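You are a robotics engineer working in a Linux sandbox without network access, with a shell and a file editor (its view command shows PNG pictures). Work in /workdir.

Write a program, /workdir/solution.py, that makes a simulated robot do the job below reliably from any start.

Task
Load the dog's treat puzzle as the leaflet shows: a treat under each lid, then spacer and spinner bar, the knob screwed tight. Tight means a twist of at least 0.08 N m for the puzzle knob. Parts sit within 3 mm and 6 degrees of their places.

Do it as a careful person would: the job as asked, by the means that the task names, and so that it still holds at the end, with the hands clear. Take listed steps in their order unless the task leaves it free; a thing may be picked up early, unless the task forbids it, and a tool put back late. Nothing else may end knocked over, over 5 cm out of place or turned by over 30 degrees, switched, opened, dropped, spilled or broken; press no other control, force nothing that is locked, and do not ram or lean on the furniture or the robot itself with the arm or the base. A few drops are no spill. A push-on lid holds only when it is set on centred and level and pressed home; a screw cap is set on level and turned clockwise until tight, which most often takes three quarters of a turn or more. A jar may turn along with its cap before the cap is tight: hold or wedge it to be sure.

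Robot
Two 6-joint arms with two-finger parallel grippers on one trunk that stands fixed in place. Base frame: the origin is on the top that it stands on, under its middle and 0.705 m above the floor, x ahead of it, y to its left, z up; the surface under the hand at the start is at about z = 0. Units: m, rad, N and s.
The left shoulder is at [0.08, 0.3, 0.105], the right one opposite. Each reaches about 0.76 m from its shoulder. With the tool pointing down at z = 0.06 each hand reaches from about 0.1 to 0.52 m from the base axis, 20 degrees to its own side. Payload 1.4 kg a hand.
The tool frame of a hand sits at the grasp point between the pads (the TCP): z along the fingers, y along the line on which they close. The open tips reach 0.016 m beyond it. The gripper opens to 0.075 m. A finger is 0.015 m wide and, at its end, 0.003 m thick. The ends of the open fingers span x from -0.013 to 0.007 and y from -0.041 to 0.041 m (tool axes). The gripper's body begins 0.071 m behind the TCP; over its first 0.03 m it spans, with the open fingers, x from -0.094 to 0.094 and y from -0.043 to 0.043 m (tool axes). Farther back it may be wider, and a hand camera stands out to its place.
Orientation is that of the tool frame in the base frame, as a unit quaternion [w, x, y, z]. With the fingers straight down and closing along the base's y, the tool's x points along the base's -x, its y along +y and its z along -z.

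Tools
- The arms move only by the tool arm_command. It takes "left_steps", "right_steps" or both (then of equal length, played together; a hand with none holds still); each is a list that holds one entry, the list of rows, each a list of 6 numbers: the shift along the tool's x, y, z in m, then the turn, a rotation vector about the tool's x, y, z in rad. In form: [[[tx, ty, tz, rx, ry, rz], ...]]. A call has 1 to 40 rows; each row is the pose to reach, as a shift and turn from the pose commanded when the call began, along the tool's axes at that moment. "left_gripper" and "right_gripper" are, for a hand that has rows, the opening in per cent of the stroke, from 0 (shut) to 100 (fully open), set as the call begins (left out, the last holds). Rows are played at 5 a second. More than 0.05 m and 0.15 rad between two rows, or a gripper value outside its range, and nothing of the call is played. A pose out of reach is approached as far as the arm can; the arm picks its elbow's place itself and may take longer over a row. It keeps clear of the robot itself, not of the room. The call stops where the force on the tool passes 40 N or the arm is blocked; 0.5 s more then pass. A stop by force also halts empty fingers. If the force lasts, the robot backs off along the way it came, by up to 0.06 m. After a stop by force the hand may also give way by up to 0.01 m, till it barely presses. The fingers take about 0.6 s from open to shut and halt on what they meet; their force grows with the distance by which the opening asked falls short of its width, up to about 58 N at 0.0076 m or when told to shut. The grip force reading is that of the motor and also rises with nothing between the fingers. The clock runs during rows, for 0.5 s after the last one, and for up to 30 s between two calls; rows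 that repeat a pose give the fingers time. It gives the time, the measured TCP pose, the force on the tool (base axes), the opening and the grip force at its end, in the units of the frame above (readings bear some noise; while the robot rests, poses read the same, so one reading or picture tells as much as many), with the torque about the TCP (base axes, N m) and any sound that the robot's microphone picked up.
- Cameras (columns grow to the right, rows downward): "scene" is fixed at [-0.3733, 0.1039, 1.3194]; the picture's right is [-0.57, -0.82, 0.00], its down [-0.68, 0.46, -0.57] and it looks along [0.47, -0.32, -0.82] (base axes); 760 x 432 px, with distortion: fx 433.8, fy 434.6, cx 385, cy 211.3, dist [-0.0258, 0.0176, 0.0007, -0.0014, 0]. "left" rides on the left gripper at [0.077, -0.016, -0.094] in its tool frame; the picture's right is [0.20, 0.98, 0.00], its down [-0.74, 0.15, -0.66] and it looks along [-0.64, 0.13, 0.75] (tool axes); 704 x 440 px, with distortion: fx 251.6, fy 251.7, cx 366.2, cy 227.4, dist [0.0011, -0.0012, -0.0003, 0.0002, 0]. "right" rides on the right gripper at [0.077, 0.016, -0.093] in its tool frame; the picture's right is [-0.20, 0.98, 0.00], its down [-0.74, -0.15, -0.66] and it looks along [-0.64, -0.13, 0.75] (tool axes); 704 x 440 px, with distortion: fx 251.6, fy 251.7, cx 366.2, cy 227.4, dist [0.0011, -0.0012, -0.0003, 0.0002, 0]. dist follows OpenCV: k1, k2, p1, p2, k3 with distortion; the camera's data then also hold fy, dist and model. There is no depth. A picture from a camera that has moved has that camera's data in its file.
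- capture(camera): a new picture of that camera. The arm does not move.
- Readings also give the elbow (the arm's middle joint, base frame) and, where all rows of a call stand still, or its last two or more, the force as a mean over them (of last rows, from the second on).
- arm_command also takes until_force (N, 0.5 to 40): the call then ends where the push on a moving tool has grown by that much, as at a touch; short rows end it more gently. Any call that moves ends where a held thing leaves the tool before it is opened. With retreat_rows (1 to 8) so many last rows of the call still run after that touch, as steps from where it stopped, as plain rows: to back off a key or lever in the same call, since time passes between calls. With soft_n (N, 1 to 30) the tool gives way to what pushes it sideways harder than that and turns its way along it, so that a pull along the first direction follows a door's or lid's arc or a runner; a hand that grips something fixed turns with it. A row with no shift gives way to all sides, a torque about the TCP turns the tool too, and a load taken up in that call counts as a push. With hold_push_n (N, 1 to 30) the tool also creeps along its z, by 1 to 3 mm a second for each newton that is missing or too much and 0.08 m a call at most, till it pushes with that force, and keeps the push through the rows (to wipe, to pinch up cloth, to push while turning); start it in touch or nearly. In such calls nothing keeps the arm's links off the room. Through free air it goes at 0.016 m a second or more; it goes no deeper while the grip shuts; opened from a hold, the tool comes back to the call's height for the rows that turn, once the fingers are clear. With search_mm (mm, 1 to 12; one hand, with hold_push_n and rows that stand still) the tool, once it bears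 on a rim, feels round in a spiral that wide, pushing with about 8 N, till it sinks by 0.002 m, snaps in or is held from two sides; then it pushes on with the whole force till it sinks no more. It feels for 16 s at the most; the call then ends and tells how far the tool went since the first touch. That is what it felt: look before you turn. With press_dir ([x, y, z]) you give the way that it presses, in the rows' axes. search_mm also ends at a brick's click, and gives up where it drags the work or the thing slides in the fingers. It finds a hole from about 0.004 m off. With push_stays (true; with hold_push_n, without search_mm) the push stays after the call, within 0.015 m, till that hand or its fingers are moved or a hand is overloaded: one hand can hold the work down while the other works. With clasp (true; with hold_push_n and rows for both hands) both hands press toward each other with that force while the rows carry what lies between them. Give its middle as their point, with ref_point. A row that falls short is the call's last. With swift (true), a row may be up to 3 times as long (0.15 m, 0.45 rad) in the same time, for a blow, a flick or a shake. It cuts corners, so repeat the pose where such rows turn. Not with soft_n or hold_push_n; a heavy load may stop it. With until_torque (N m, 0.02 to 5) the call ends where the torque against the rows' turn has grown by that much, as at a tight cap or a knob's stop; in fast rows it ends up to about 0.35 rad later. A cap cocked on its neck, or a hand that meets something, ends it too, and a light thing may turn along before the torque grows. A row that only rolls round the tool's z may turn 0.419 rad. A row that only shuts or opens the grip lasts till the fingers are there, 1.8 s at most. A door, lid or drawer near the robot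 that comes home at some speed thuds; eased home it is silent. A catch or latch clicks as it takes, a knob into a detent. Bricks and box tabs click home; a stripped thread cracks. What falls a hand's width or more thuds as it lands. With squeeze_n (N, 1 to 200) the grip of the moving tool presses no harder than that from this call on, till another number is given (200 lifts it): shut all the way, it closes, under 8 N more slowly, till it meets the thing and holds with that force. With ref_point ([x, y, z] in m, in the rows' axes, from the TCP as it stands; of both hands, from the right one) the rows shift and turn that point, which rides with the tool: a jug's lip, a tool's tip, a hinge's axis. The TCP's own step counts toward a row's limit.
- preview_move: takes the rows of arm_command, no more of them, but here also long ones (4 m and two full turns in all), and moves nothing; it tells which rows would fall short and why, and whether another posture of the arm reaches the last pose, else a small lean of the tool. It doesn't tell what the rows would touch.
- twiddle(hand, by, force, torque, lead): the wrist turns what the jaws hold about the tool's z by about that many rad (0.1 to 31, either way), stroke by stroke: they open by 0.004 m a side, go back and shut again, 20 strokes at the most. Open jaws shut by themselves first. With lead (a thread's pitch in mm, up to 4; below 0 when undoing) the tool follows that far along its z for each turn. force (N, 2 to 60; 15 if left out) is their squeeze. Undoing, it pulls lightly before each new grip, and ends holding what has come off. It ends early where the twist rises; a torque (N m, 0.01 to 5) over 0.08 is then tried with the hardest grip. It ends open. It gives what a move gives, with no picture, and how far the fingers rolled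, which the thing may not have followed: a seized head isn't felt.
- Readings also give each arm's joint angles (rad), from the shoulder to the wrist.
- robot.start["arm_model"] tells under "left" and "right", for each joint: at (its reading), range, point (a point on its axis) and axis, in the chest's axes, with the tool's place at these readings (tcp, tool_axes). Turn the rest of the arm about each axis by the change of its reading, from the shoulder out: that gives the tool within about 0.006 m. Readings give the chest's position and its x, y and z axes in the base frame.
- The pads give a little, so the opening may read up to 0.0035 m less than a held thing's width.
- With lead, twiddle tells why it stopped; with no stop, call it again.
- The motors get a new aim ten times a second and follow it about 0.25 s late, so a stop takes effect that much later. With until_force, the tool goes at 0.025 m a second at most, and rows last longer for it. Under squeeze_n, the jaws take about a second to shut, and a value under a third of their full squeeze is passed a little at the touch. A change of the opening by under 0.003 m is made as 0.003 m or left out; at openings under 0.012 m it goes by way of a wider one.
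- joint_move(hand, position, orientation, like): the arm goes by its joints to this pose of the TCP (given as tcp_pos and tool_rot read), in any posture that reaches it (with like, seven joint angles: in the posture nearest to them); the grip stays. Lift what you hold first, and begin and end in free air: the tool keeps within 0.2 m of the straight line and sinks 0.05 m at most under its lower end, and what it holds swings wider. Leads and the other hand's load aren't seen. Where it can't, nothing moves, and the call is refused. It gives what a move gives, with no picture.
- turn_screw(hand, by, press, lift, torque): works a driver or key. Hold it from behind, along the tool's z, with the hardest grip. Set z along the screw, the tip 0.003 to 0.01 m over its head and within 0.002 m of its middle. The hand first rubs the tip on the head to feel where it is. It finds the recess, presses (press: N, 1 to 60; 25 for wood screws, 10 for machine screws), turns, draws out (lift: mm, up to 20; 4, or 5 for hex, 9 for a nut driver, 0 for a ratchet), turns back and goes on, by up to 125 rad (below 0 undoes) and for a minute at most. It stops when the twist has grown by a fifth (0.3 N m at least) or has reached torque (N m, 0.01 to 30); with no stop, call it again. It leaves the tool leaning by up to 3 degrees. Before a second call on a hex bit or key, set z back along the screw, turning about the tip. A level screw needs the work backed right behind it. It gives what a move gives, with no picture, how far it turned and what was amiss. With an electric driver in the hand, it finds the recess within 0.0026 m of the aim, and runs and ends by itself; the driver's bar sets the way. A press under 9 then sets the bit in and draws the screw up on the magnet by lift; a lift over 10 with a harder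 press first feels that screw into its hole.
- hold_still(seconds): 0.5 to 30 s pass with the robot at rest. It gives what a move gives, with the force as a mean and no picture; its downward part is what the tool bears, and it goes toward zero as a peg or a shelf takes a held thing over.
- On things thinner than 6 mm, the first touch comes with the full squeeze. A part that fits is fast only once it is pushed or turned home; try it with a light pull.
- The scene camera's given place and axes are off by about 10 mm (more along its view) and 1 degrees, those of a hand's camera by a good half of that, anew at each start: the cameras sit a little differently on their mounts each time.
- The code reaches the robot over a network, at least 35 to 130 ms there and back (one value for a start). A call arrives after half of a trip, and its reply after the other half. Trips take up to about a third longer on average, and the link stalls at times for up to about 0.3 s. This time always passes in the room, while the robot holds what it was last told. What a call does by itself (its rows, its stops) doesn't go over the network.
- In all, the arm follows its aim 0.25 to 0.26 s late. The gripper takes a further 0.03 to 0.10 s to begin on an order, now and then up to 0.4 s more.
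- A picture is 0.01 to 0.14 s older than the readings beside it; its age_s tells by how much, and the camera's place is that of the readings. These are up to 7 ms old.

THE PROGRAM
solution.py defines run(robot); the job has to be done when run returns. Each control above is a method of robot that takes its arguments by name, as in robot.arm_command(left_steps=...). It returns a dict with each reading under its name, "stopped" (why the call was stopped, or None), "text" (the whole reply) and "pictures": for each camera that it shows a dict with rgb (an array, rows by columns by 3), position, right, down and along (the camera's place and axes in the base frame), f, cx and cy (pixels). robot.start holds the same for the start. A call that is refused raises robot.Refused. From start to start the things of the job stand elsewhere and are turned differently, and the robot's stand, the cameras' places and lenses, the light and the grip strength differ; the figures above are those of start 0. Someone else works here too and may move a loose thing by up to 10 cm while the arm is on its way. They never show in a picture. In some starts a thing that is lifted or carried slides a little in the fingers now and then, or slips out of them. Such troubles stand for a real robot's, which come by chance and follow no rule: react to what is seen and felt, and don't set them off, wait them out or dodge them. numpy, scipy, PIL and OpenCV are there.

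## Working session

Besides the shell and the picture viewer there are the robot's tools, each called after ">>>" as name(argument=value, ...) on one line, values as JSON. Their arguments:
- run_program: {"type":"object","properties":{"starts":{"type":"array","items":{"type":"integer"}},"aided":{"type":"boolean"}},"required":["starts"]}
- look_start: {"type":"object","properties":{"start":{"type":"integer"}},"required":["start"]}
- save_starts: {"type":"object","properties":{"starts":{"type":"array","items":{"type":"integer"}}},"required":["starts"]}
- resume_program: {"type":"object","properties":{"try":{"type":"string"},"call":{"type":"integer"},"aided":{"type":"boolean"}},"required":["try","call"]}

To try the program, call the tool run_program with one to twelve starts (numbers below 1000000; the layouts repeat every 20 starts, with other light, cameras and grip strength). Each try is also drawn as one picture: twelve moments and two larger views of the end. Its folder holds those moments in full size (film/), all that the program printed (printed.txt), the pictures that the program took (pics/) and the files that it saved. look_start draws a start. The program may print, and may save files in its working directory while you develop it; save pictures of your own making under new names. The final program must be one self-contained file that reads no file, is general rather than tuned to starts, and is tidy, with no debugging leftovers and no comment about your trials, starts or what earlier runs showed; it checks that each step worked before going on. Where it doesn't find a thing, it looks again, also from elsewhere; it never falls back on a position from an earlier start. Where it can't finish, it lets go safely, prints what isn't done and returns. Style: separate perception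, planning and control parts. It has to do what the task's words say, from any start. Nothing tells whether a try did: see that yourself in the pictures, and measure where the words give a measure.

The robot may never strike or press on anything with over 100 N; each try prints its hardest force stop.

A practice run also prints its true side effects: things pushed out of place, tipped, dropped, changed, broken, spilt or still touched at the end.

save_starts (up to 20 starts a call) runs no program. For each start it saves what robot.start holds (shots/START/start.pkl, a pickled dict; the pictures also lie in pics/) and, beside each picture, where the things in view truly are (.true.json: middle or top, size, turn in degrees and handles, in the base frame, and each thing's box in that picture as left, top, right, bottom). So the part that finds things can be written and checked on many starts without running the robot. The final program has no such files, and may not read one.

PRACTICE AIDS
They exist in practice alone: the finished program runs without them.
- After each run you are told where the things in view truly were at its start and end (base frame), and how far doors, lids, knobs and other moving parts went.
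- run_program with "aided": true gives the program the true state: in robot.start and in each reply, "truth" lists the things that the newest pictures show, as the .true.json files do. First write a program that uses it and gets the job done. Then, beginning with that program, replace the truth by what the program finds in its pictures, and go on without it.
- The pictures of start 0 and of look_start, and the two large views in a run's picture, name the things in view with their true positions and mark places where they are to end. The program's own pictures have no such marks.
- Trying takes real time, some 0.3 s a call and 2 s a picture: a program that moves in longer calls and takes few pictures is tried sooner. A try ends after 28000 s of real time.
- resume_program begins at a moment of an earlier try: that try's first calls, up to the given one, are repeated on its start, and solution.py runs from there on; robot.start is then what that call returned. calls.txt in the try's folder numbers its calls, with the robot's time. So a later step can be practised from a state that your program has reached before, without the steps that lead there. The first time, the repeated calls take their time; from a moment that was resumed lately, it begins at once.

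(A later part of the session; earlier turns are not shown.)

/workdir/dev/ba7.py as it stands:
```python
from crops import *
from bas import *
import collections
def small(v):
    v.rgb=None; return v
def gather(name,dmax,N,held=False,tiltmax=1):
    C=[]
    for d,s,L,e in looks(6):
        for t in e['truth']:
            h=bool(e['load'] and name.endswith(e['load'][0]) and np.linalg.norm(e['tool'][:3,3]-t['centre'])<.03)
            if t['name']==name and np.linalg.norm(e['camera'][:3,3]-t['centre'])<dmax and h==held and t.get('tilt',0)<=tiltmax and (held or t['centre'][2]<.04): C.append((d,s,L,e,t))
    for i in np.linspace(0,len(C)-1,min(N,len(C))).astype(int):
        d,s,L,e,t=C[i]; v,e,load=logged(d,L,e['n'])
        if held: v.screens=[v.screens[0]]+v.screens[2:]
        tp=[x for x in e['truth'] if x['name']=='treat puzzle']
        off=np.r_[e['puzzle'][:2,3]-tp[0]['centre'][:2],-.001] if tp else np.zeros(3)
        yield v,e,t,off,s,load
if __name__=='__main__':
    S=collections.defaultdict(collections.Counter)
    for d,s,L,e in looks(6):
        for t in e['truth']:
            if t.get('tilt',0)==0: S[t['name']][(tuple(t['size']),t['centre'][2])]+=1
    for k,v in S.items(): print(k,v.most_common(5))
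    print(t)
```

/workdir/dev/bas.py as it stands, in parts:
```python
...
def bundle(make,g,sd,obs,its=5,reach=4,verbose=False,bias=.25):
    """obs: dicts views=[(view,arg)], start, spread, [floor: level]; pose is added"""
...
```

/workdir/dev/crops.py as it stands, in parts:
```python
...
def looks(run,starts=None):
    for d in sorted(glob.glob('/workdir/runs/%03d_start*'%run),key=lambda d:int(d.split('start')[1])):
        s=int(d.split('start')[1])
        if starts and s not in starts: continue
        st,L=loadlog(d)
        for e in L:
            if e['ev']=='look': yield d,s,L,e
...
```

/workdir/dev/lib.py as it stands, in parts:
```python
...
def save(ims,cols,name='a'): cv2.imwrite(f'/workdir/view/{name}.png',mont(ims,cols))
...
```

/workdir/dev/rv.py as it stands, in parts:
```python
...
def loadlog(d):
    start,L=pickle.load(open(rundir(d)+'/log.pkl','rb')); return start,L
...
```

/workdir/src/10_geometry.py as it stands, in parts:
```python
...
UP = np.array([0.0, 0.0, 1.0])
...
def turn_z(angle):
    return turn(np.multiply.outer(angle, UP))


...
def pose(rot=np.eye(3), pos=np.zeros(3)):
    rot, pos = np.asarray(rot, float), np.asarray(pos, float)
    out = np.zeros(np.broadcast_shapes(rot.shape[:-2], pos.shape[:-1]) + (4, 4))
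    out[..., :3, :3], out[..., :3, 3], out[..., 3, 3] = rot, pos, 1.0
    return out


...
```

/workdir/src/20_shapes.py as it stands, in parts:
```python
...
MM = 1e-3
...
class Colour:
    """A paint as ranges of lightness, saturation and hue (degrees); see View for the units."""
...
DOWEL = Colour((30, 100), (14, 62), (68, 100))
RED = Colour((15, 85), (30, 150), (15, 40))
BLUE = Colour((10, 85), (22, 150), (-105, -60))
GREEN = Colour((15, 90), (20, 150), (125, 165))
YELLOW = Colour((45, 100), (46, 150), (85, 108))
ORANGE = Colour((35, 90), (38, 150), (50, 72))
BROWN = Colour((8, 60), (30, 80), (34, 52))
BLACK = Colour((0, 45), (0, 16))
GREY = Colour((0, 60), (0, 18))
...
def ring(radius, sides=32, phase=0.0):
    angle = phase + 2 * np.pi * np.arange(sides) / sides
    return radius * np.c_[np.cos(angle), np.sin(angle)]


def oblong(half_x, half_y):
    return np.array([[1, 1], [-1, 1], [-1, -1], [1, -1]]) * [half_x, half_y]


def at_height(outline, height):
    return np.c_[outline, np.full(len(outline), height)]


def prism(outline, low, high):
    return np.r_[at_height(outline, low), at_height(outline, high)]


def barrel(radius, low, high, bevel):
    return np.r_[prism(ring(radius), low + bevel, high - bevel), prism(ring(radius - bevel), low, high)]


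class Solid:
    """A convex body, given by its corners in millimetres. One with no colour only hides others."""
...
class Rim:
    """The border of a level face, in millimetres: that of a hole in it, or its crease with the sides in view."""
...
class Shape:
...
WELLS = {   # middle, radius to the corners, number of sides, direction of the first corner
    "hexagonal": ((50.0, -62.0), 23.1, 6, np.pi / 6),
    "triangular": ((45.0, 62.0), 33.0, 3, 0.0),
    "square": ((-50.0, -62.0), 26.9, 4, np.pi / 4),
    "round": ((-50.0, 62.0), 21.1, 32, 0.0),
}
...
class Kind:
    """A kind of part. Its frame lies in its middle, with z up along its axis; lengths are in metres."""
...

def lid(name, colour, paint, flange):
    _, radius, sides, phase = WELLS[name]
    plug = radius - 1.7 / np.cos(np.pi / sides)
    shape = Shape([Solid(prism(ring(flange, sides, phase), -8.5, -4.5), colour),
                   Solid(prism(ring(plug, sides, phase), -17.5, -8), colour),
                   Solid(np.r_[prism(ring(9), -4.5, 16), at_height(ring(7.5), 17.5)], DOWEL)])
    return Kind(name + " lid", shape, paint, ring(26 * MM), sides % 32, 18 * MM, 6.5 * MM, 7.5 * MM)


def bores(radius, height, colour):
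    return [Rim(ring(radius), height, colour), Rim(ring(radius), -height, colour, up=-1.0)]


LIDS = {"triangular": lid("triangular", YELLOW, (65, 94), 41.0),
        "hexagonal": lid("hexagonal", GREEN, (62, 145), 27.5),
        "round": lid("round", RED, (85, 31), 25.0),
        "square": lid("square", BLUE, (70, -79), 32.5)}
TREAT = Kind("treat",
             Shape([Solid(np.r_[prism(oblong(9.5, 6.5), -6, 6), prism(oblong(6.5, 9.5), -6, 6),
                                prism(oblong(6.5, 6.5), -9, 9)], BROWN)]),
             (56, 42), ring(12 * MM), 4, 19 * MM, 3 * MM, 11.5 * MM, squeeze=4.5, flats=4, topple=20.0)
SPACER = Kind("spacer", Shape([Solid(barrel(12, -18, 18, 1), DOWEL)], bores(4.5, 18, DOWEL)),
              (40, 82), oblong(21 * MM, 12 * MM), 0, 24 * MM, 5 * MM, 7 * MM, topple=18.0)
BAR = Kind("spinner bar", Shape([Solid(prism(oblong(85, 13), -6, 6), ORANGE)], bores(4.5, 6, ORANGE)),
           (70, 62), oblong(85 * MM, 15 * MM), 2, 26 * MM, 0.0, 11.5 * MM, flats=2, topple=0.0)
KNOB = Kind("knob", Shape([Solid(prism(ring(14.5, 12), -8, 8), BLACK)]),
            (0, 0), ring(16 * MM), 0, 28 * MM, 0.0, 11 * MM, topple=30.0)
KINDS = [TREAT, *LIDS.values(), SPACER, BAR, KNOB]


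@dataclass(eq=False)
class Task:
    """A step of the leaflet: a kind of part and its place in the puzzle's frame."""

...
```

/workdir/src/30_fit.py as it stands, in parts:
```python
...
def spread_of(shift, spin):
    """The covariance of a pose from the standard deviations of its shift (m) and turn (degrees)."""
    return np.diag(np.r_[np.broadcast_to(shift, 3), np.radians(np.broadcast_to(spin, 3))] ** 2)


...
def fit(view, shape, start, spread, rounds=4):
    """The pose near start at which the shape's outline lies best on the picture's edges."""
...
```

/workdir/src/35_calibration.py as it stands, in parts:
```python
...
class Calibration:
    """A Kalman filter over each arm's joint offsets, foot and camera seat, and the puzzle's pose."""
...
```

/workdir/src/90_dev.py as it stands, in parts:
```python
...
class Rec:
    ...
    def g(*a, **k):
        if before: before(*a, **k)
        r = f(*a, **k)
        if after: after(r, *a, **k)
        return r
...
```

View /workdir/view/a.png

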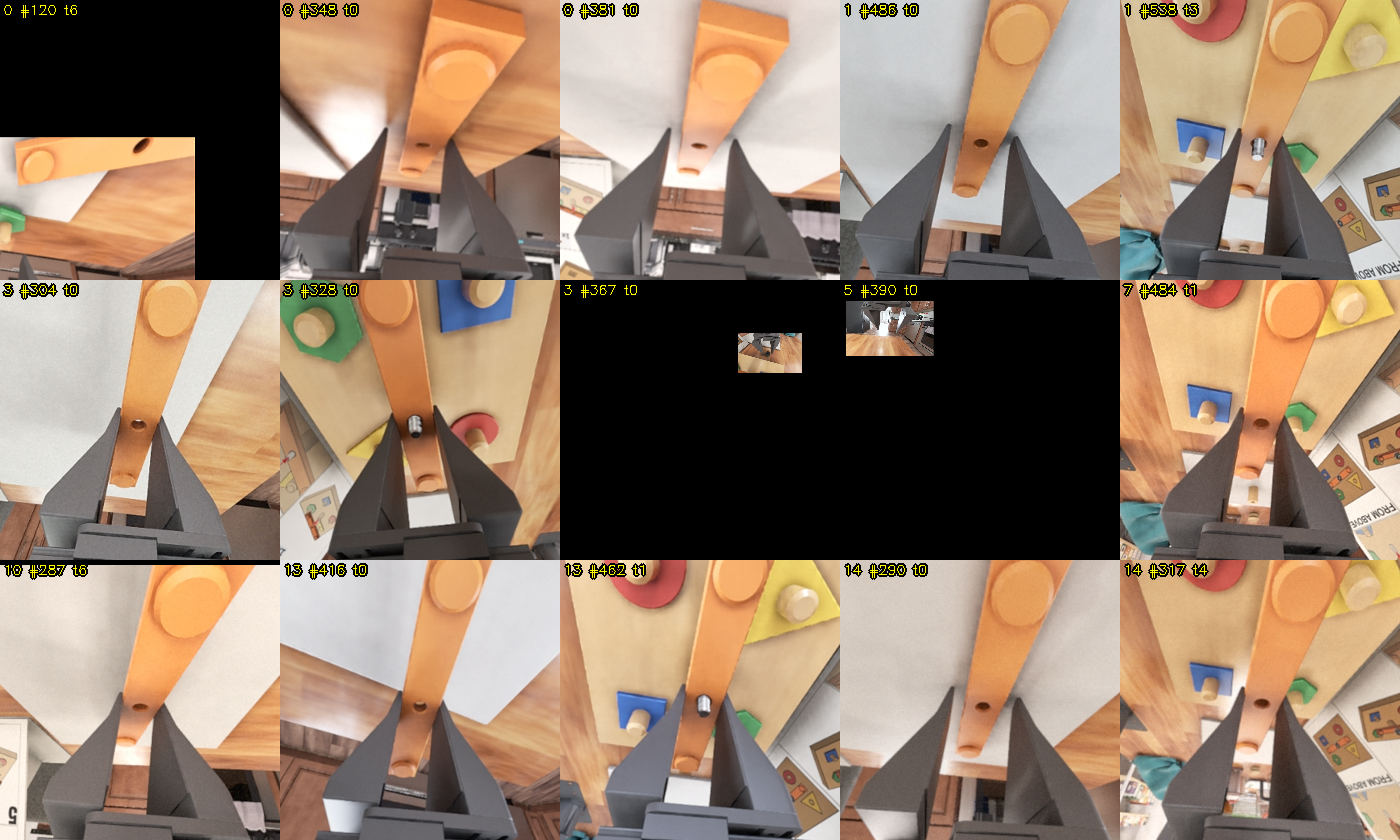

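```bash
cd /workdir/dev && python - <<'E'
from crops import *
import collections
S=collections.defaultdict(collections.Counter)
for d,s,L,e in looks(6):
    for t in e['truth']:
        if t.get('tilt',0)==0: S[t['name']][(str({k:v for k,v in t.items() if k not in('name','centre','yaw','box','tilt','boxes')})[:80],t['centre'][2])]+=1
for k,v in S.items():
    if k in BYNAME or 'puzz' in k: print(k,v.most_common(4))
print(t)
E
```

```text
round lid [(("{'size': [0.05, 0.05, 0.035], 'foot_top_z': [0.009, 0.044]}", 0.027), 568), (("{'size': [0.05, 0.05, 0.035], 'foot_top_z': [0.029, 0.064]}", 0.047), 449), (("{'size': [0.05, 0.05, 0.035], 'foot_top_z': [0.042, 0.077]}", 0.059), 3), (("{'size': [0.05, 0.05, 0.035], 'foot_top_z': [0.051, 0.086]}", 0.068), 2)]
dog treat [(("{'size': [0.019, 0.019, 0.018], 'foot_top_z': [0.007, 0.025]}", 0.016), 2730), (("{'size': [0.019, 0.019, 0.018], 'foot_top_z': [0.009, 0.027]}", 0.018), 188), (("{'size': [0.019, 0.019, 0.018], 'foot_top_z': [0.0, 0.018]}", 0.009), 173), (("{'size': [0.019, 0.019, 0.018], 'foot_top_z': [0.043, 0.061]}", 0.052), 7)]
square lid [(("{'size': [0.046, 0.046, 0.035], 'foot_top_z': [0.029, 0.064]}", 0.047), 522), (("{'size': [0.046, 0.046, 0.035], 'foot_top_z': [0.009, 0.044]}", 0.027), 220), (("{'size': [0.046, 0.046, 0.035], 'foot_top_z': [0.0, 0.035]}", 0.018), 76), (("{'size': [0.046, 0.046, 0.035], 'foot_top_z': [0.05, 0.086]}", 0.068), 1)]
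wooden spacer [(("{'size': [0.024, 0.024, 0.036], 'foot_top_z': [0.009, 0.045]}", 0.027), 448), (("{'size': [0.024, 0.024, 0.036], 'foot_top_z': [0.037, 0.073]}", 0.055), 253), (("{'size': [0.024, 0.024, 0.036], 'foot_top_z': [0.0, 0.036]}", 0.018), 166), (("{'size': [0.024, 0.024, 0.036], 'foot_top_z': [0.048, 0.084]}", 0.066), 2)]
puzzle knob [(("{'size': [0.029, 0.029, 0.016], 'foot_top_z': [0.009, 0.025]}", 0.017), 738), (("{'size': [0.029, 0.029, 0.016], 'foot_top_z': [0.0, 0.016]}", 0.008), 17), (("{'size': [0.029, 0.029, 0.016], 'foot_top_z': [0.05, 0.066]}", 0.058), 1), (("{'size': [0.029, 0.029, 0.016], 'foot_top_z': [0.048, 0.064]}", 0.056), 1)]
puzzle lid board [(("{'size': [0.245, 0.34, 0.009], 'foot_top_z': [0.0, 0.009]}", 0.005), 879)]
treat puzzle [(("{'size': [0.24, 0.2, 0.097], 'foot_top_z': [0.0, 0.097]}", 0.049), 882)]
puzzle leaflet [(("{'size': [0.42, 0.193, 0.265], 'foot_top_z': [0.0, 0.265]}", 0.133), 732)]
hexagonal lid [(("{'size': [0.055, 0.048, 0.035], 'foot_top_z': [0.029, 0.064]}", 0.047), 658), (("{'size': [0.055, 0.048, 0.035], 'foot_top_z': [0.009, 0.044]}", 0.027), 41), (("{'size': [0.055, 0.048, 0.035], 'foot_top_z': [0.0, 0.035]}", 0.018), 15), (("{'size': [0.055, 0.048, 0.035], 'foot_top_z': [0.04, 0.075]}", 0.057), 3)]
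triangular lid [(("{'size': [0.071, 0.062, 0.035], 'foot_top_z': [0.029, 0.064]}", 0.047), 625), (("{'size': [0.071, 0.062, 0.035], 'foot_top_z': [0.009, 0.044]}", 0.027), 258), (("{'size': [0.071, 0.062, 0.035], 'foot_top_z': [0.058, 0.094]}", 0.076), 1), (("{'size': [0.071, 0.062, 0.035], 'foot_top_z': [0.05, 0.086]}", 0.068), 1)]
spinner bar [(("{'size': [0.17, 0.026, 0.016], 'foot_top_z': [0.009, 0.025]}", 0.017), 750), (("{'size': [0.17, 0.026, 0.016], 'foot_top_z': [0.073, 0.089]}", 0.081), 63), (("{'size': [0.17, 0.026, 0.016], 'foot_top_z': [0.037, 0.053]}", 0.045), 38), (("{'size': [0.17, 0.026, 0.016], 'foot_top_z': [0.0, 0.016]}", 0.008), 6)]
{'name': 'coffee mill', 'centre': [0.29, -0.72, 0.083], 'size': [0.14, 0.14, 0.166], 'yaw': -90.0, 'tilt': 0, 'foot_top_z': [0.0, 0.166]}
```

```bash
cd /workdir/dev && cat > ba8.py <<'E'
from ba7 import *
which=sys.argv[1]
def obs_of(name,dmax,N,held,dz=0,tri=False,yawoff=0,kind=None):
    obs=[]
    for v,e,t,off,s,load in gather(name,dmax,N,held,3 if held else 0):
        yaw=np.radians(t['yaw']+yawoff); T=pose(turn_z(yaw),np.array(t['centre'])+off+dz*MM*UP)
        if tri or held:
            # start from the best of a few
            best=None
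            for k in range(6 if tri else 1):
                T2=pose(turn_z(yaw+k*np.pi/3+(np.pi/6 if tri else 0)),T[:3,3]);
                if tri: T2=T2@pose(pos=[-.01025,0,0])
                m=fit(v,kind.shape,T2,spread_of([3*MM,3*MM,2*MM],[2,2,4]))
                if best is None or m.support>best[0].support: best=(m,T2)
            if best[0].support<.5: continue
            T=best[1]
        obs.append(dict(view=small(v),start=T,spread=spread_of([3*MM,3*MM,1.5*MM],[1.5,1.5,3] if held else [.6,.6,2]),s=s))
    return obs
if which=='knob':
    obs=obs_of('puzzle knob',.17,70,False)
    def make(g,a):
        return Shape([Solid(prism(ring(g[0],12,np.radians(g[1])),g[2],g[3]),KN_),Solid(prism(ring(g[4]),-8,g[2]+.5),KN_)],[Rim(ring(g[5]),g[3],KN_)])
    KN_=Colour((0,70),(0,18))
    for ph in (0,15):
        for o in obs: o.pop('pose',None)
        bundle(make,[14.8,ph,-3,8,9,4.2],[1,5,1,.1,1,1],obs,its=5,reach=3)
if which=='spacer':
    for held in (False,True):
        obs=obs_of('wooden spacer',.17,60,held,kind=SPACER)
        def make(g,a): return Shape([Solid(barrel(g[0],-g[1],g[1],g[2]),DOWEL)],[Rim(ring(g[3]),g[4],DOWEL)])
        bundle(make,[12,18,1,4.5,17.5],[.2,.2,1,2,1],obs,its=5,reach=3)
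if which=='bar':
    for held in (False,True):
        obs=obs_of('spinner bar',.2,60,held,-2,kind=BAR)
        def make(g,a): return Shape([Solid(prism(oblong(g[0],g[1]),-g[2],g[2]),ORANGE)]+[Solid(np.r_[prism(ring(g[5]),g[2]-.5,g[7]-g[8]),at_height(ring(g[5]-g[8]),g[7])]+[x*g[6],0,0],ORANGE) for x in (-1,1)],[Rim(ring(g[3]),g[4],ORANGE)])
        bundle(make,[85,13,6,4.5,6,10,72,10,1],[.1,.2,.2,2,.2,2,3,.2,1],obs,its=5,reach=3)
if which=='treat':
    for held in (False,True):
        obs=obs_of('dog treat',.15,70,held,kind=TREAT)
        def make(g,a): return Shape([Solid(np.r_[prism(oblong(g[0],g[1]),-g[2],g[2]),prism(oblong(g[1],g[0]),-g[2],g[2]),prism(oblong(g[3],g[3]),-g[4],g[4])],BROWN)])
        bundle(make,[9.5,6.5,6,6.5,9],[.2,2,2,2,.2],obs,its=5,reach=3)
if which=='lids':
    for nm,fl,yo in [('round',25,0),('square',32.5,0),('hexagonal',27.5,30),('triangular',41,0)]:
        kind=LIDS[nm]; col=kind.shape.solids[0].colour; _,radius,sides,phase=WELLS[nm]
        for held in (False,True):
            obs=obs_of(nm+' lid',.17,50,held,tri=nm=='triangular',yawoff=yo,kind=kind)
            def make(g,a): return Shape([Solid(prism(ring(g[0],sides,phase),g[1],g[2]),col),Solid(prism(ring(g[3],sides,phase),-17.6,g[1]+.5),col),Solid(np.r_[prism(ring(g[4]),g[2],17.6-g[5]),at_height(ring(g[4]-g[5]),17.6)],DOWEL)])
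            print(nm,held,len(obs)); bundle(make,[fl,-9.5,-5,radius-1.7/np.cos(np.pi/sides),9,1.5],[.3,1,1,2,1,1],obs,its=4,reach=3)
E
(python ba8.py knob; python ba8.py spacer; python ba8.py bar; python ba8.py treat) > /tmp/o1 2>&1 & python ba8.py lids > /tmp/o2 2>&1; wait; cat /tmp/o1 /tmp/o2
```

```text
4 3150 med 0.355 [14.77  4.93 -1.53  8.14  8.12  4.25] bias -0.12
4 3135 med 0.367 [14.84  5.6  -1.63  8.02  8.24  4.24] bias -0.15
4 1364 med 0.264 [11.93 18.2   0.3   4.5  17.5 ] bias -0.05
4 572 med 0.141 [11.98 18.15  0.46  4.5  17.5 ] bias 0.01
4 5036 med 0.232 [85.05 13.04  5.04  4.06  4.79 10.76 69.92 10.4   1.3 ] bias -0.02
4 3203 med 0.263 [84.89 12.67  5.64  4.49  5.46 10.62 70.92 10.09  0.98] bias -0.02
4 1625 med 0.237 [9.24 6.44 6.05 6.43 9.08] bias -0.01
4 3809 med 0.187 [9.24 6.27 6.21 6.05 9.35] bias -0.00
round False 21
3 1301 med 0.227 [ 24.95 -10.44  -5.67  20.22   9.14   3.5 ] bias -0.09
round True 38
3 3396 med 0.247 [ 24.86 -10.85  -5.44  20.34   8.31   2.09] bias -0.05
square False 21
3 2242 med 0.281 [ 32.89 -10.7   -5.76  26.49   9.4    3.51] bias -0.16
square True 49
3 5335 med 0.262 [ 32.77 -10.44  -5.43  26.18   8.61   2.19] bias -0.16
hexagonal False 13
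3 1787 med 0.346 [ 28.11 -10.4   -5.09  22.71   9.37   3.1 ] bias -0.21
hexagonal True 50
3 4265 med 0.298 [ 27.87 -10.45  -5.3   22.82   8.78   2.85] bias -0.15
triangular False 5
3 566 med 0.383 [41.   -9.63 -3.51 29.6   9.18  2.03] bias -0.30
triangular True 31
3 2565 med 0.177 [41.21 -9.91 -5.2  31.26  8.48  2.58] bias -0.06
```

```bash
cd /workdir/dev && G=0.9 python crops.py "square lid" 6 20 0.13 32
```

```text
52
```

View /workdir/view/a.png

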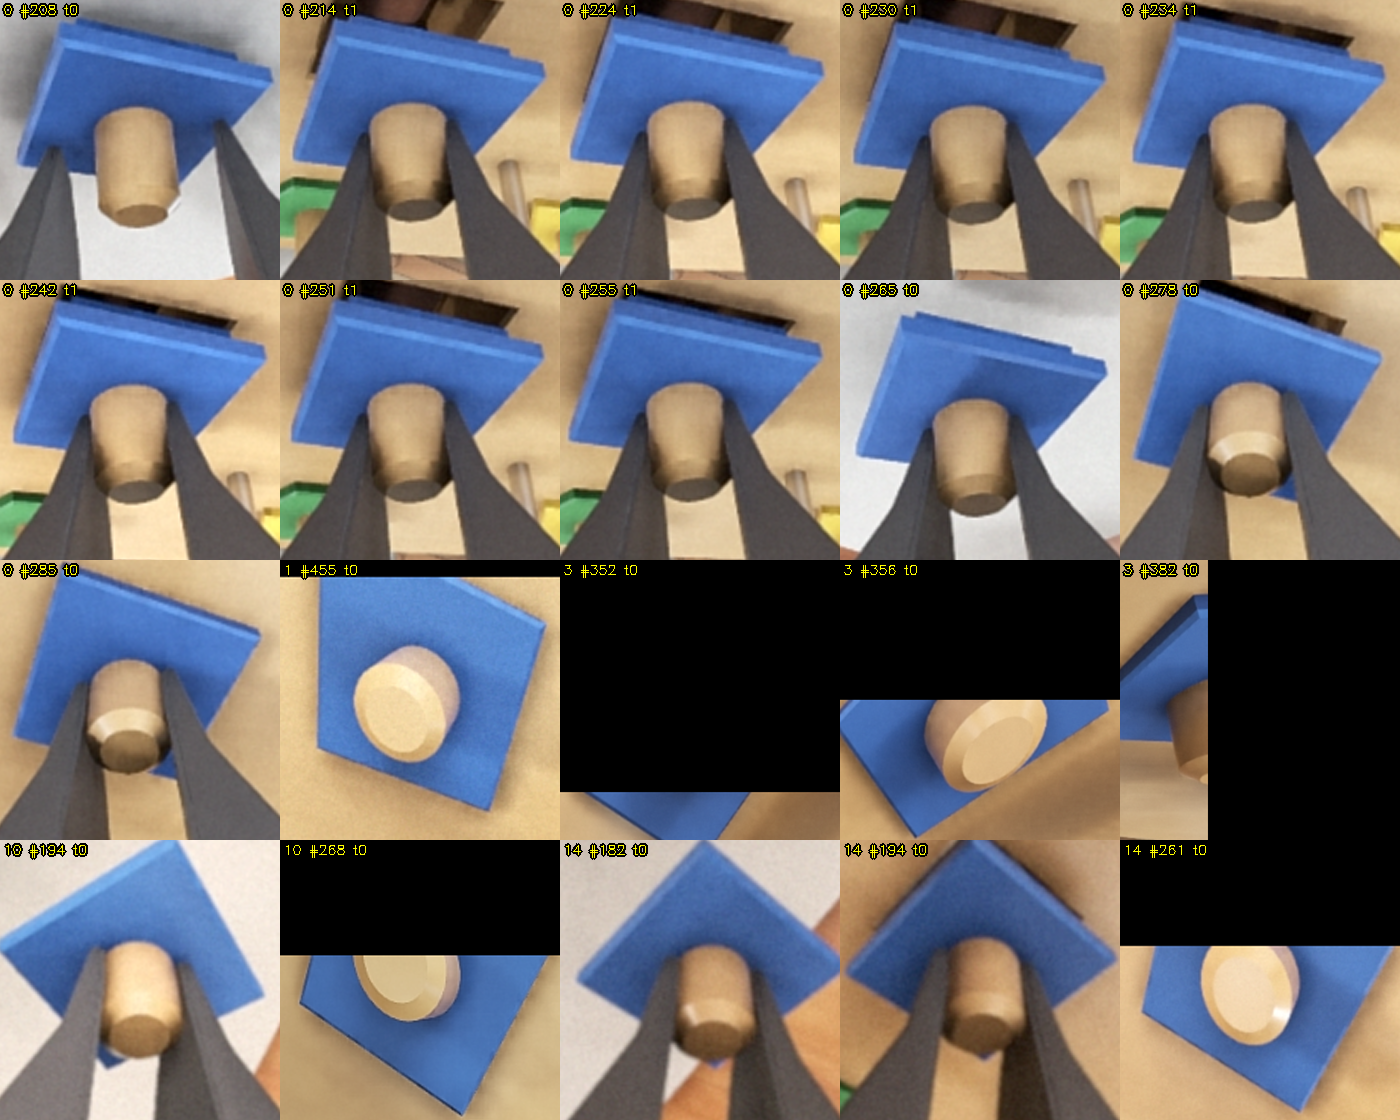

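```bash
cd /workdir/dev && cat >> ba8.py <<'E'
if which=='lids2':
    for nm,fl,yo in [('round',25,0),('square',32.5,0),('hexagonal',27.7,30),('triangular',41,0)]:
        kind=LIDS[nm]; col=kind.shape.solids[0].colour; _,radius,sides,phase=WELLS[nm]; c=np.cos(np.pi/sides)
        obs=obs_of(nm+' lid',.17,50,True,tri=nm=='triangular',yawoff=yo,kind=kind)+obs_of(nm+' lid',.17,50,False,tri=nm=='triangular',yawoff=yo,kind=kind)
        def make(g,a): return Shape([Solid(np.r_[prism(ring(g[0],sides,phase),g[1],g[2]-g[6]),at_height(ring(g[0]-g[6]/c,sides,phase),g[2])],col),Solid(prism(ring(radius-g[3]/c,sides,phase),g[7],g[1]+.5),col),Solid(np.r_[prism(ring(g[4]),g[2],17.6-g[5]),at_height(ring(g[4]-g[5]),17.6)],DOWEL)])
        print(nm,len(obs)); bundle(make,[fl,-9.6,-4.6,.8,9,3,1,-17.6],[.1,1,1,.5,.1,.5,.2,.5],obs,its=4,reach=3)
if which=='spacer2':
    for held in (False,True):
        obs=obs_of('wooden spacer',.17,60,held,kind=SPACER)
        def make(g,a): return Shape([Solid(barrel(g[0],-g[1],g[1],g[2]),DOWEL)],[Rim(ring(g[3]),g[1],DOWEL)])
        for r0 in (4.5,6):
            for o in obs: o.pop('pose',None)
            bundle(make,[12,18,.5,r0],[.2,.2,1,2],obs,its=5,reach=3)
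if which=='bar2':
    for held in (False,True):
        obs=obs_of('spinner bar',.2,60,held,-2,kind=BAR)
        def make(g,a): return Shape([Solid(np.r_[prism(oblong(g[0],g[1]),-g[2],g[2]-g[4]),at_height(oblong(g[0]-g[4],g[1]-g[4]),g[2])],ORANGE)]+[Solid(np.r_[prism(ring(g[5]),g[2]-.5,g[7]-g[8]),at_height(ring(g[5]-g[8]),g[7])]+[x*g[6],0,0],ORANGE) for x in (-1,1)],[Rim(ring(g[3]),g[2],ORANGE)])
        bundle(make,[85,13,6,4.5,.5,10.5,71,10,1],[.1,.1,.1,2,.5,2,3,.2,1],obs,its=5,reach=3)
E
(python ba8.py spacer2; python ba8.py bar2) > /tmp/o1 2>&1 & python ba8.py lids2 > /tmp/o2 2>&1; wait; cat /tmp/o1 /tmp/o2;  G=0.9 python crops.py "wooden spacer" 6 15 0.14 28
```

```text
4 1413 med 0.252 [11.79 17.98 -0.18  4.46] bias -0.05
4 1648 med 0.260 [11.88 18.46  0.68  5.13] bias -0.04
4 852 med 0.225 [11.79 17.8  -0.18  4.44] bias 0.09
4 829 med 0.188 [11.96 18.4   0.79  5.21] bias -0.01
4 5082 med 0.247 [85.   12.99  5.08  4.03 -0.09  9.75 70.19 10.52  0.43] bias -0.03
4 3349 med 0.267 [84.91 12.61  5.75  4.51 -0.12 10.97 71.14  9.9   0.84] bias -0.02
round 59
3 4675 med 0.226 [ 24.89 -10.36  -4.45   0.12   9.02   3.09   1.38 -16.59] bias -0.01
square 70
3 7594 med 0.224 [ 32.57  -9.91  -4.49   0.45   9.17   2.97   1.1  -16.9 ] bias -0.04
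hexagonal 63
3 6080 med 0.223 [ 27.95 -10.21  -4.82   0.28   9.16   3.48   1.33 -17.49] bias -0.01
triangular 36
3 3094 med 0.161 [ 41.16  -9.72  -4.07   1.12   8.97   3.11   1.15 -17.51] bias 0.03
48
```

View /workdir/view/a.png

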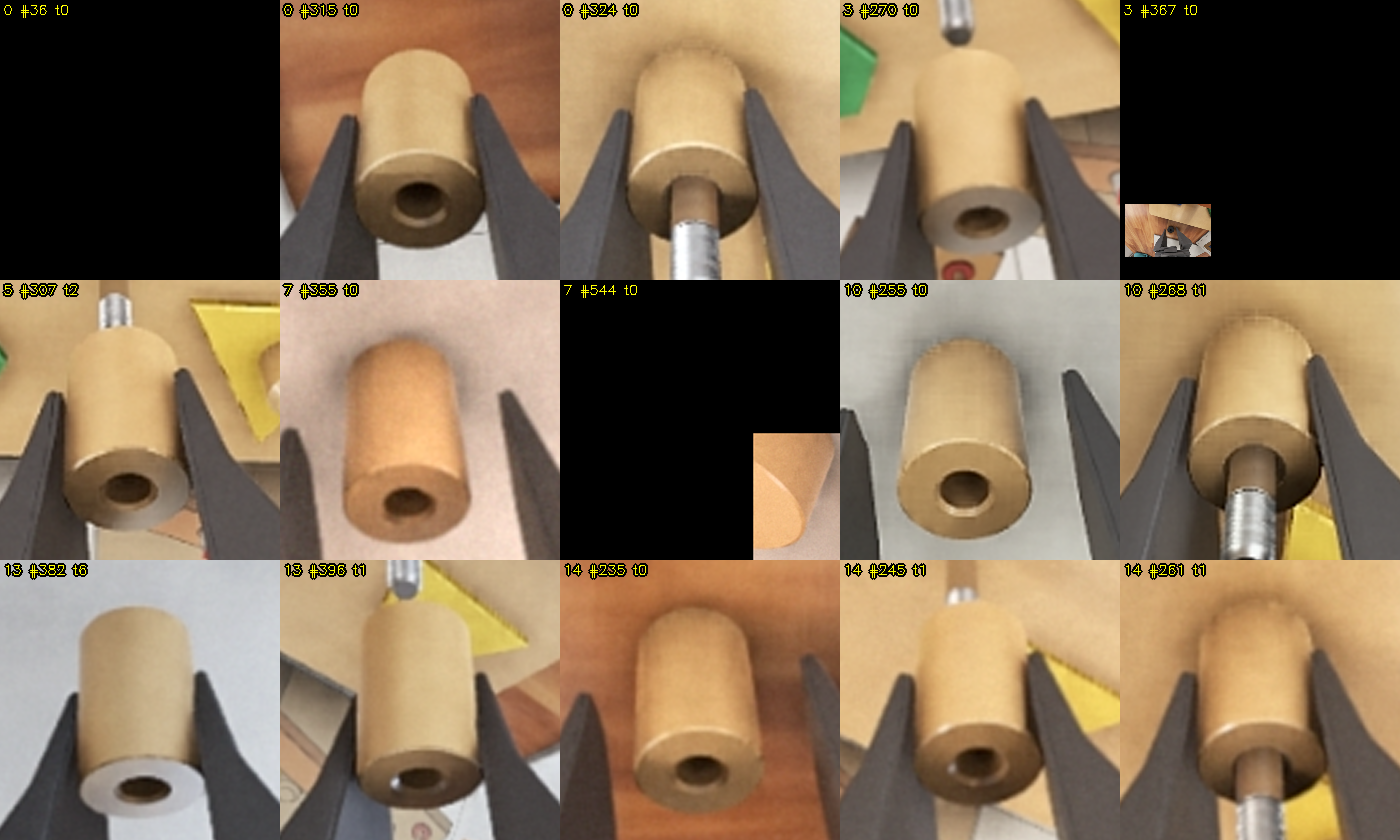

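```bash
cd /workdir && python - <<'E'
p='src/20_shapes.py'; s=open(p).read()
a=s.index('def lid(name'); b=s.index('KINDS = ')
s=s[:a]+'''def lid(name, colour, paint, flange):
    _, radius, sides, phase = WELLS[name]
    slant = 1.0 / np.cos(np.pi / sides)
    shape = Shape([Solid(np.r_[prism(ring(flange, sides, phase), -9.7, -5.7),
                               at_height(ring(flange - 1.1 * slant, sides, phase), -4.6)], colour),
                   Solid(prism(ring(radius - 0.7 * slant, sides, phase), -17.5, -9), colour),
                   Solid(np.r_[prism(ring(9), -4.6, 14.6), at_height(ring(6), 17.6)], DOWEL)])
    return Kind(name + " lid", shape, paint, ring(26 * MM), sides % 32, 18 * MM, 6.5 * MM, 7.5 * MM)


def bores(radius, height, colour):
    return [Rim(ring(radius), height, colour), Rim(ring(radius), -height, colour, up=-1.0)]


LIDS = {"triangular": lid("triangular", YELLOW, (65, 94), 41.1),
        "hexagonal": lid("hexagonal", GREEN, (62, 145), 27.8),
        "round": lid("round", RED, (85, 31), 25.0),
        "square": lid("square", BLUE, (70, -79), 32.5)}
TREAT = Kind("treat",
             Shape([Solid(np.r_[prism(oblong(9.3, 6.4), -6.1, 6.1), prism(oblong(6.4, 9.3), -6.1, 6.1),
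                                prism(oblong(6.2, 6.2), -9.2, 9.2)], BROWN)]),
             (56, 42), ring(12 * MM), 4, 19 * MM, 3 * MM, 11.5 * MM, squeeze=3.5, flats=4, topple=20.0)
SPACER = Kind("spacer", Shape([Solid(barrel(12, -18.1, 18.1, 0.5), DOWEL)], bores(5.0, 18.1, DOWEL)),
              (40, 82), oblong(21 * MM, 12 * MM), 0, 24 * MM, 5 * MM, 7 * MM, topple=18.0)
BAR = Kind("spinner bar",
           Shape([Solid(prism(oblong(85, 13), -6, 6), ORANGE)]
                 + [Solid(barrel(11, 4, 10, 0.9) + [x, 0, 0], ORANGE) for x in (-71, 71)], bores(4.5, 6, ORANGE)),
           (70, 62), oblong(85 * MM, 15 * MM), 2, 26 * MM, 0.0, 11.5 * MM, flats=2, topple=0.0)
KNOB = Kind("knob",
            Shape([Solid(prism(ring(14.8, 12), -2, 8), BLACK), Solid(prism(ring(8.5), -8, -1), BLACK)],
                  bores(4.2, 8, BLACK)),
            (0, 0), ring(16 * MM), 12, 29 * MM, 3 * MM, 11 * MM, topple=25.0)
'''+s[b:]
s=s.replace("BLACK = Colour((0, 45), (0, 16))","BLACK = Colour((0, 55), (0, 18))")
open(p,'w').write(s)
E
cd dev && cat > an9.py <<'E'
from rv import *
# small moves: per joint wanted, achieved
R=[]
for d in sorted(glob.glob('/workdir/runs/006_start*')):
    st,L=loadlog(d); cal=Calibration(st); prev={}
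    for i,e in enumerate(L):
        if e['ev']=='look': prev[e['side']]=e['joints']
        if e['ev']=='follow':
            s=e['side']
            if s in prev and not e['touching']:
                R.append((int(d.split('start')[1]),e['n'],s=='right',*(e['goal']-prev[s]),*(e['got']-e['goal'])))
            prev[s]=e['got']
R=np.array(R); np.save('/tmp/R.npy',R)
big=np.abs(R[:,3:9]).max(1)
for j in range(6):
    print('J',j)
    for lo,hi in [(0,.0008),(.0008,.002),(.002,.004),(.004,.008),(.008,.02),(.02,.1),(.1,9)]:
        m=(abs(R[:,3+j])>lo)&(abs(R[:,3+j])<=hi)&((big<.03) if hi<=.02 else True); x=np.sign(R[m,3+j])*R[m,9+j]*1e3
        if m.sum()>3: print('  %5.1f-%6.1f n %3d over: med %.1f  q10 %.1f q90 %.1f'%(lo*1e3,hi*1e3,m.sum(),np.median(x),*np.quantile(x,[.1,.9])))
E
python an9.py
```

```text
J 0
    0.0-   0.8 n 181 over: med -0.3  q10 -0.8 q90 0.1
    0.8-   2.0 n 149 over: med -0.8  q10 -1.5 q90 1.3
    2.0-   4.0 n 126 over: med -1.3  q10 -2.9 q90 1.6
    4.0-   8.0 n  68 over: med -1.7  q10 -4.4 q90 1.9
    8.0-  20.0 n   8 over: med -1.5  q10 -4.7 q90 0.5
   20.0- 100.0 n 108 over: med -1.6  q10 -4.2 q90 2.1
  100.0-9000.0 n 577 over: med -1.1  q10 -4.7 q90 2.4
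J 1
    0.0-   0.8 n 106 over: med -0.4  q10 -1.1 q90 0.4
    0.8-   2.0 n 122 over: med -1.1  q10 -1.9 q90 1.5
    2.0-   4.0 n 114 over: med -1.2  q10 -3.6 q90 4.2
    4.0-   8.0 n 124 over: med -2.1  q10 -5.5 q90 4.1
    8.0-  20.0 n  58 over: med -1.2  q10 -7.4 q90 2.9
   20.0- 100.0 n 288 over: med -0.3  q10 -6.9 q90 6.8
  100.0-9000.0 n 507 over: med 0.1  q10 -6.9 q90 6.8
J 2
    0.0-   0.8 n  66 over: med -0.4  q10 -1.8 q90 1.2
    0.8-   2.0 n  89 over: med -0.4  q10 -1.7 q90 4.4
    2.0-   4.0 n 124 over: med -0.3  q10 -3.0 q90 5.0
    4.0-   8.0 n 119 over: med -0.6  q10 -4.9 q90 7.6
    8.0-  20.0 n 113 over: med -0.4  q10 -9.2 q90 6.2
   20.0- 100.0 n 174 over: med 1.0  q10 -6.0 q90 8.7
  100.0-9000.0 n 727 over: med -0.6  q10 -7.2 q90 6.8
J 3
    0.0-   0.8 n 114 over: med -0.4  q10 -2.5 q90 1.0
    0.8-   2.0 n 106 over: med -0.8  q10 -1.7 q90 3.1
    2.0-   4.0 n 130 over: med -0.0  q10 -2.9 q90 5.0
    4.0-   8.0 n  97 over: med -0.2  q10 -4.9 q90 5.9
    8.0-  20.0 n  57 over: med -2.3  q10 -8.7 q90 3.6
   20.0- 100.0 n 311 over: med -0.7  q10 -6.8 q90 5.0
  100.0-9000.0 n 563 over: med -2.5  q10 -7.8 q90 3.3
J 4
    0.0-   0.8 n 134 over: med -0.4  q10 -1.4 q90 0.1
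    0.8-   2.0 n 162 over: med -1.1  q10 -1.9 q90 1.1
    2.0-   4.0 n 136 over: med -1.3  q10 -2.8 q90 1.9
    4.0-   8.0 n  81 over: med -2.5  q10 -5.2 q90 0.7
    8.0-  20.0 n  19 over: med -3.1  q10 -5.3 q90 -0.3
   20.0- 100.0 n 211 over: med -2.3  q10 -6.2 q90 2.8
  100.0-9000.0 n 146 over: med -4.2  q10 -7.2 q90 0.7
J 5
    0.0-   0.8 n 122 over: med -0.2  q10 -0.8 q90 0.8
    0.8-   2.0 n 151 over: med -1.2  q10 -1.9 q90 0.1
    2.0-   4.0 n 156 over: med -2.4  q10 -3.5 q90 -0.8
    4.0-   8.0 n  78 over: med -0.6  q10 -3.9 q90 3.3
    8.0-  20.0 n  25 over: med -0.9  q10 -4.0 q90 2.3
   20.0- 100.0 n 180 over: med -0.6  q10 -4.6 q90 4.2
  100.0-9000.0 n 424 over: med -1.7  q10 -5.6 q90 2.4
```

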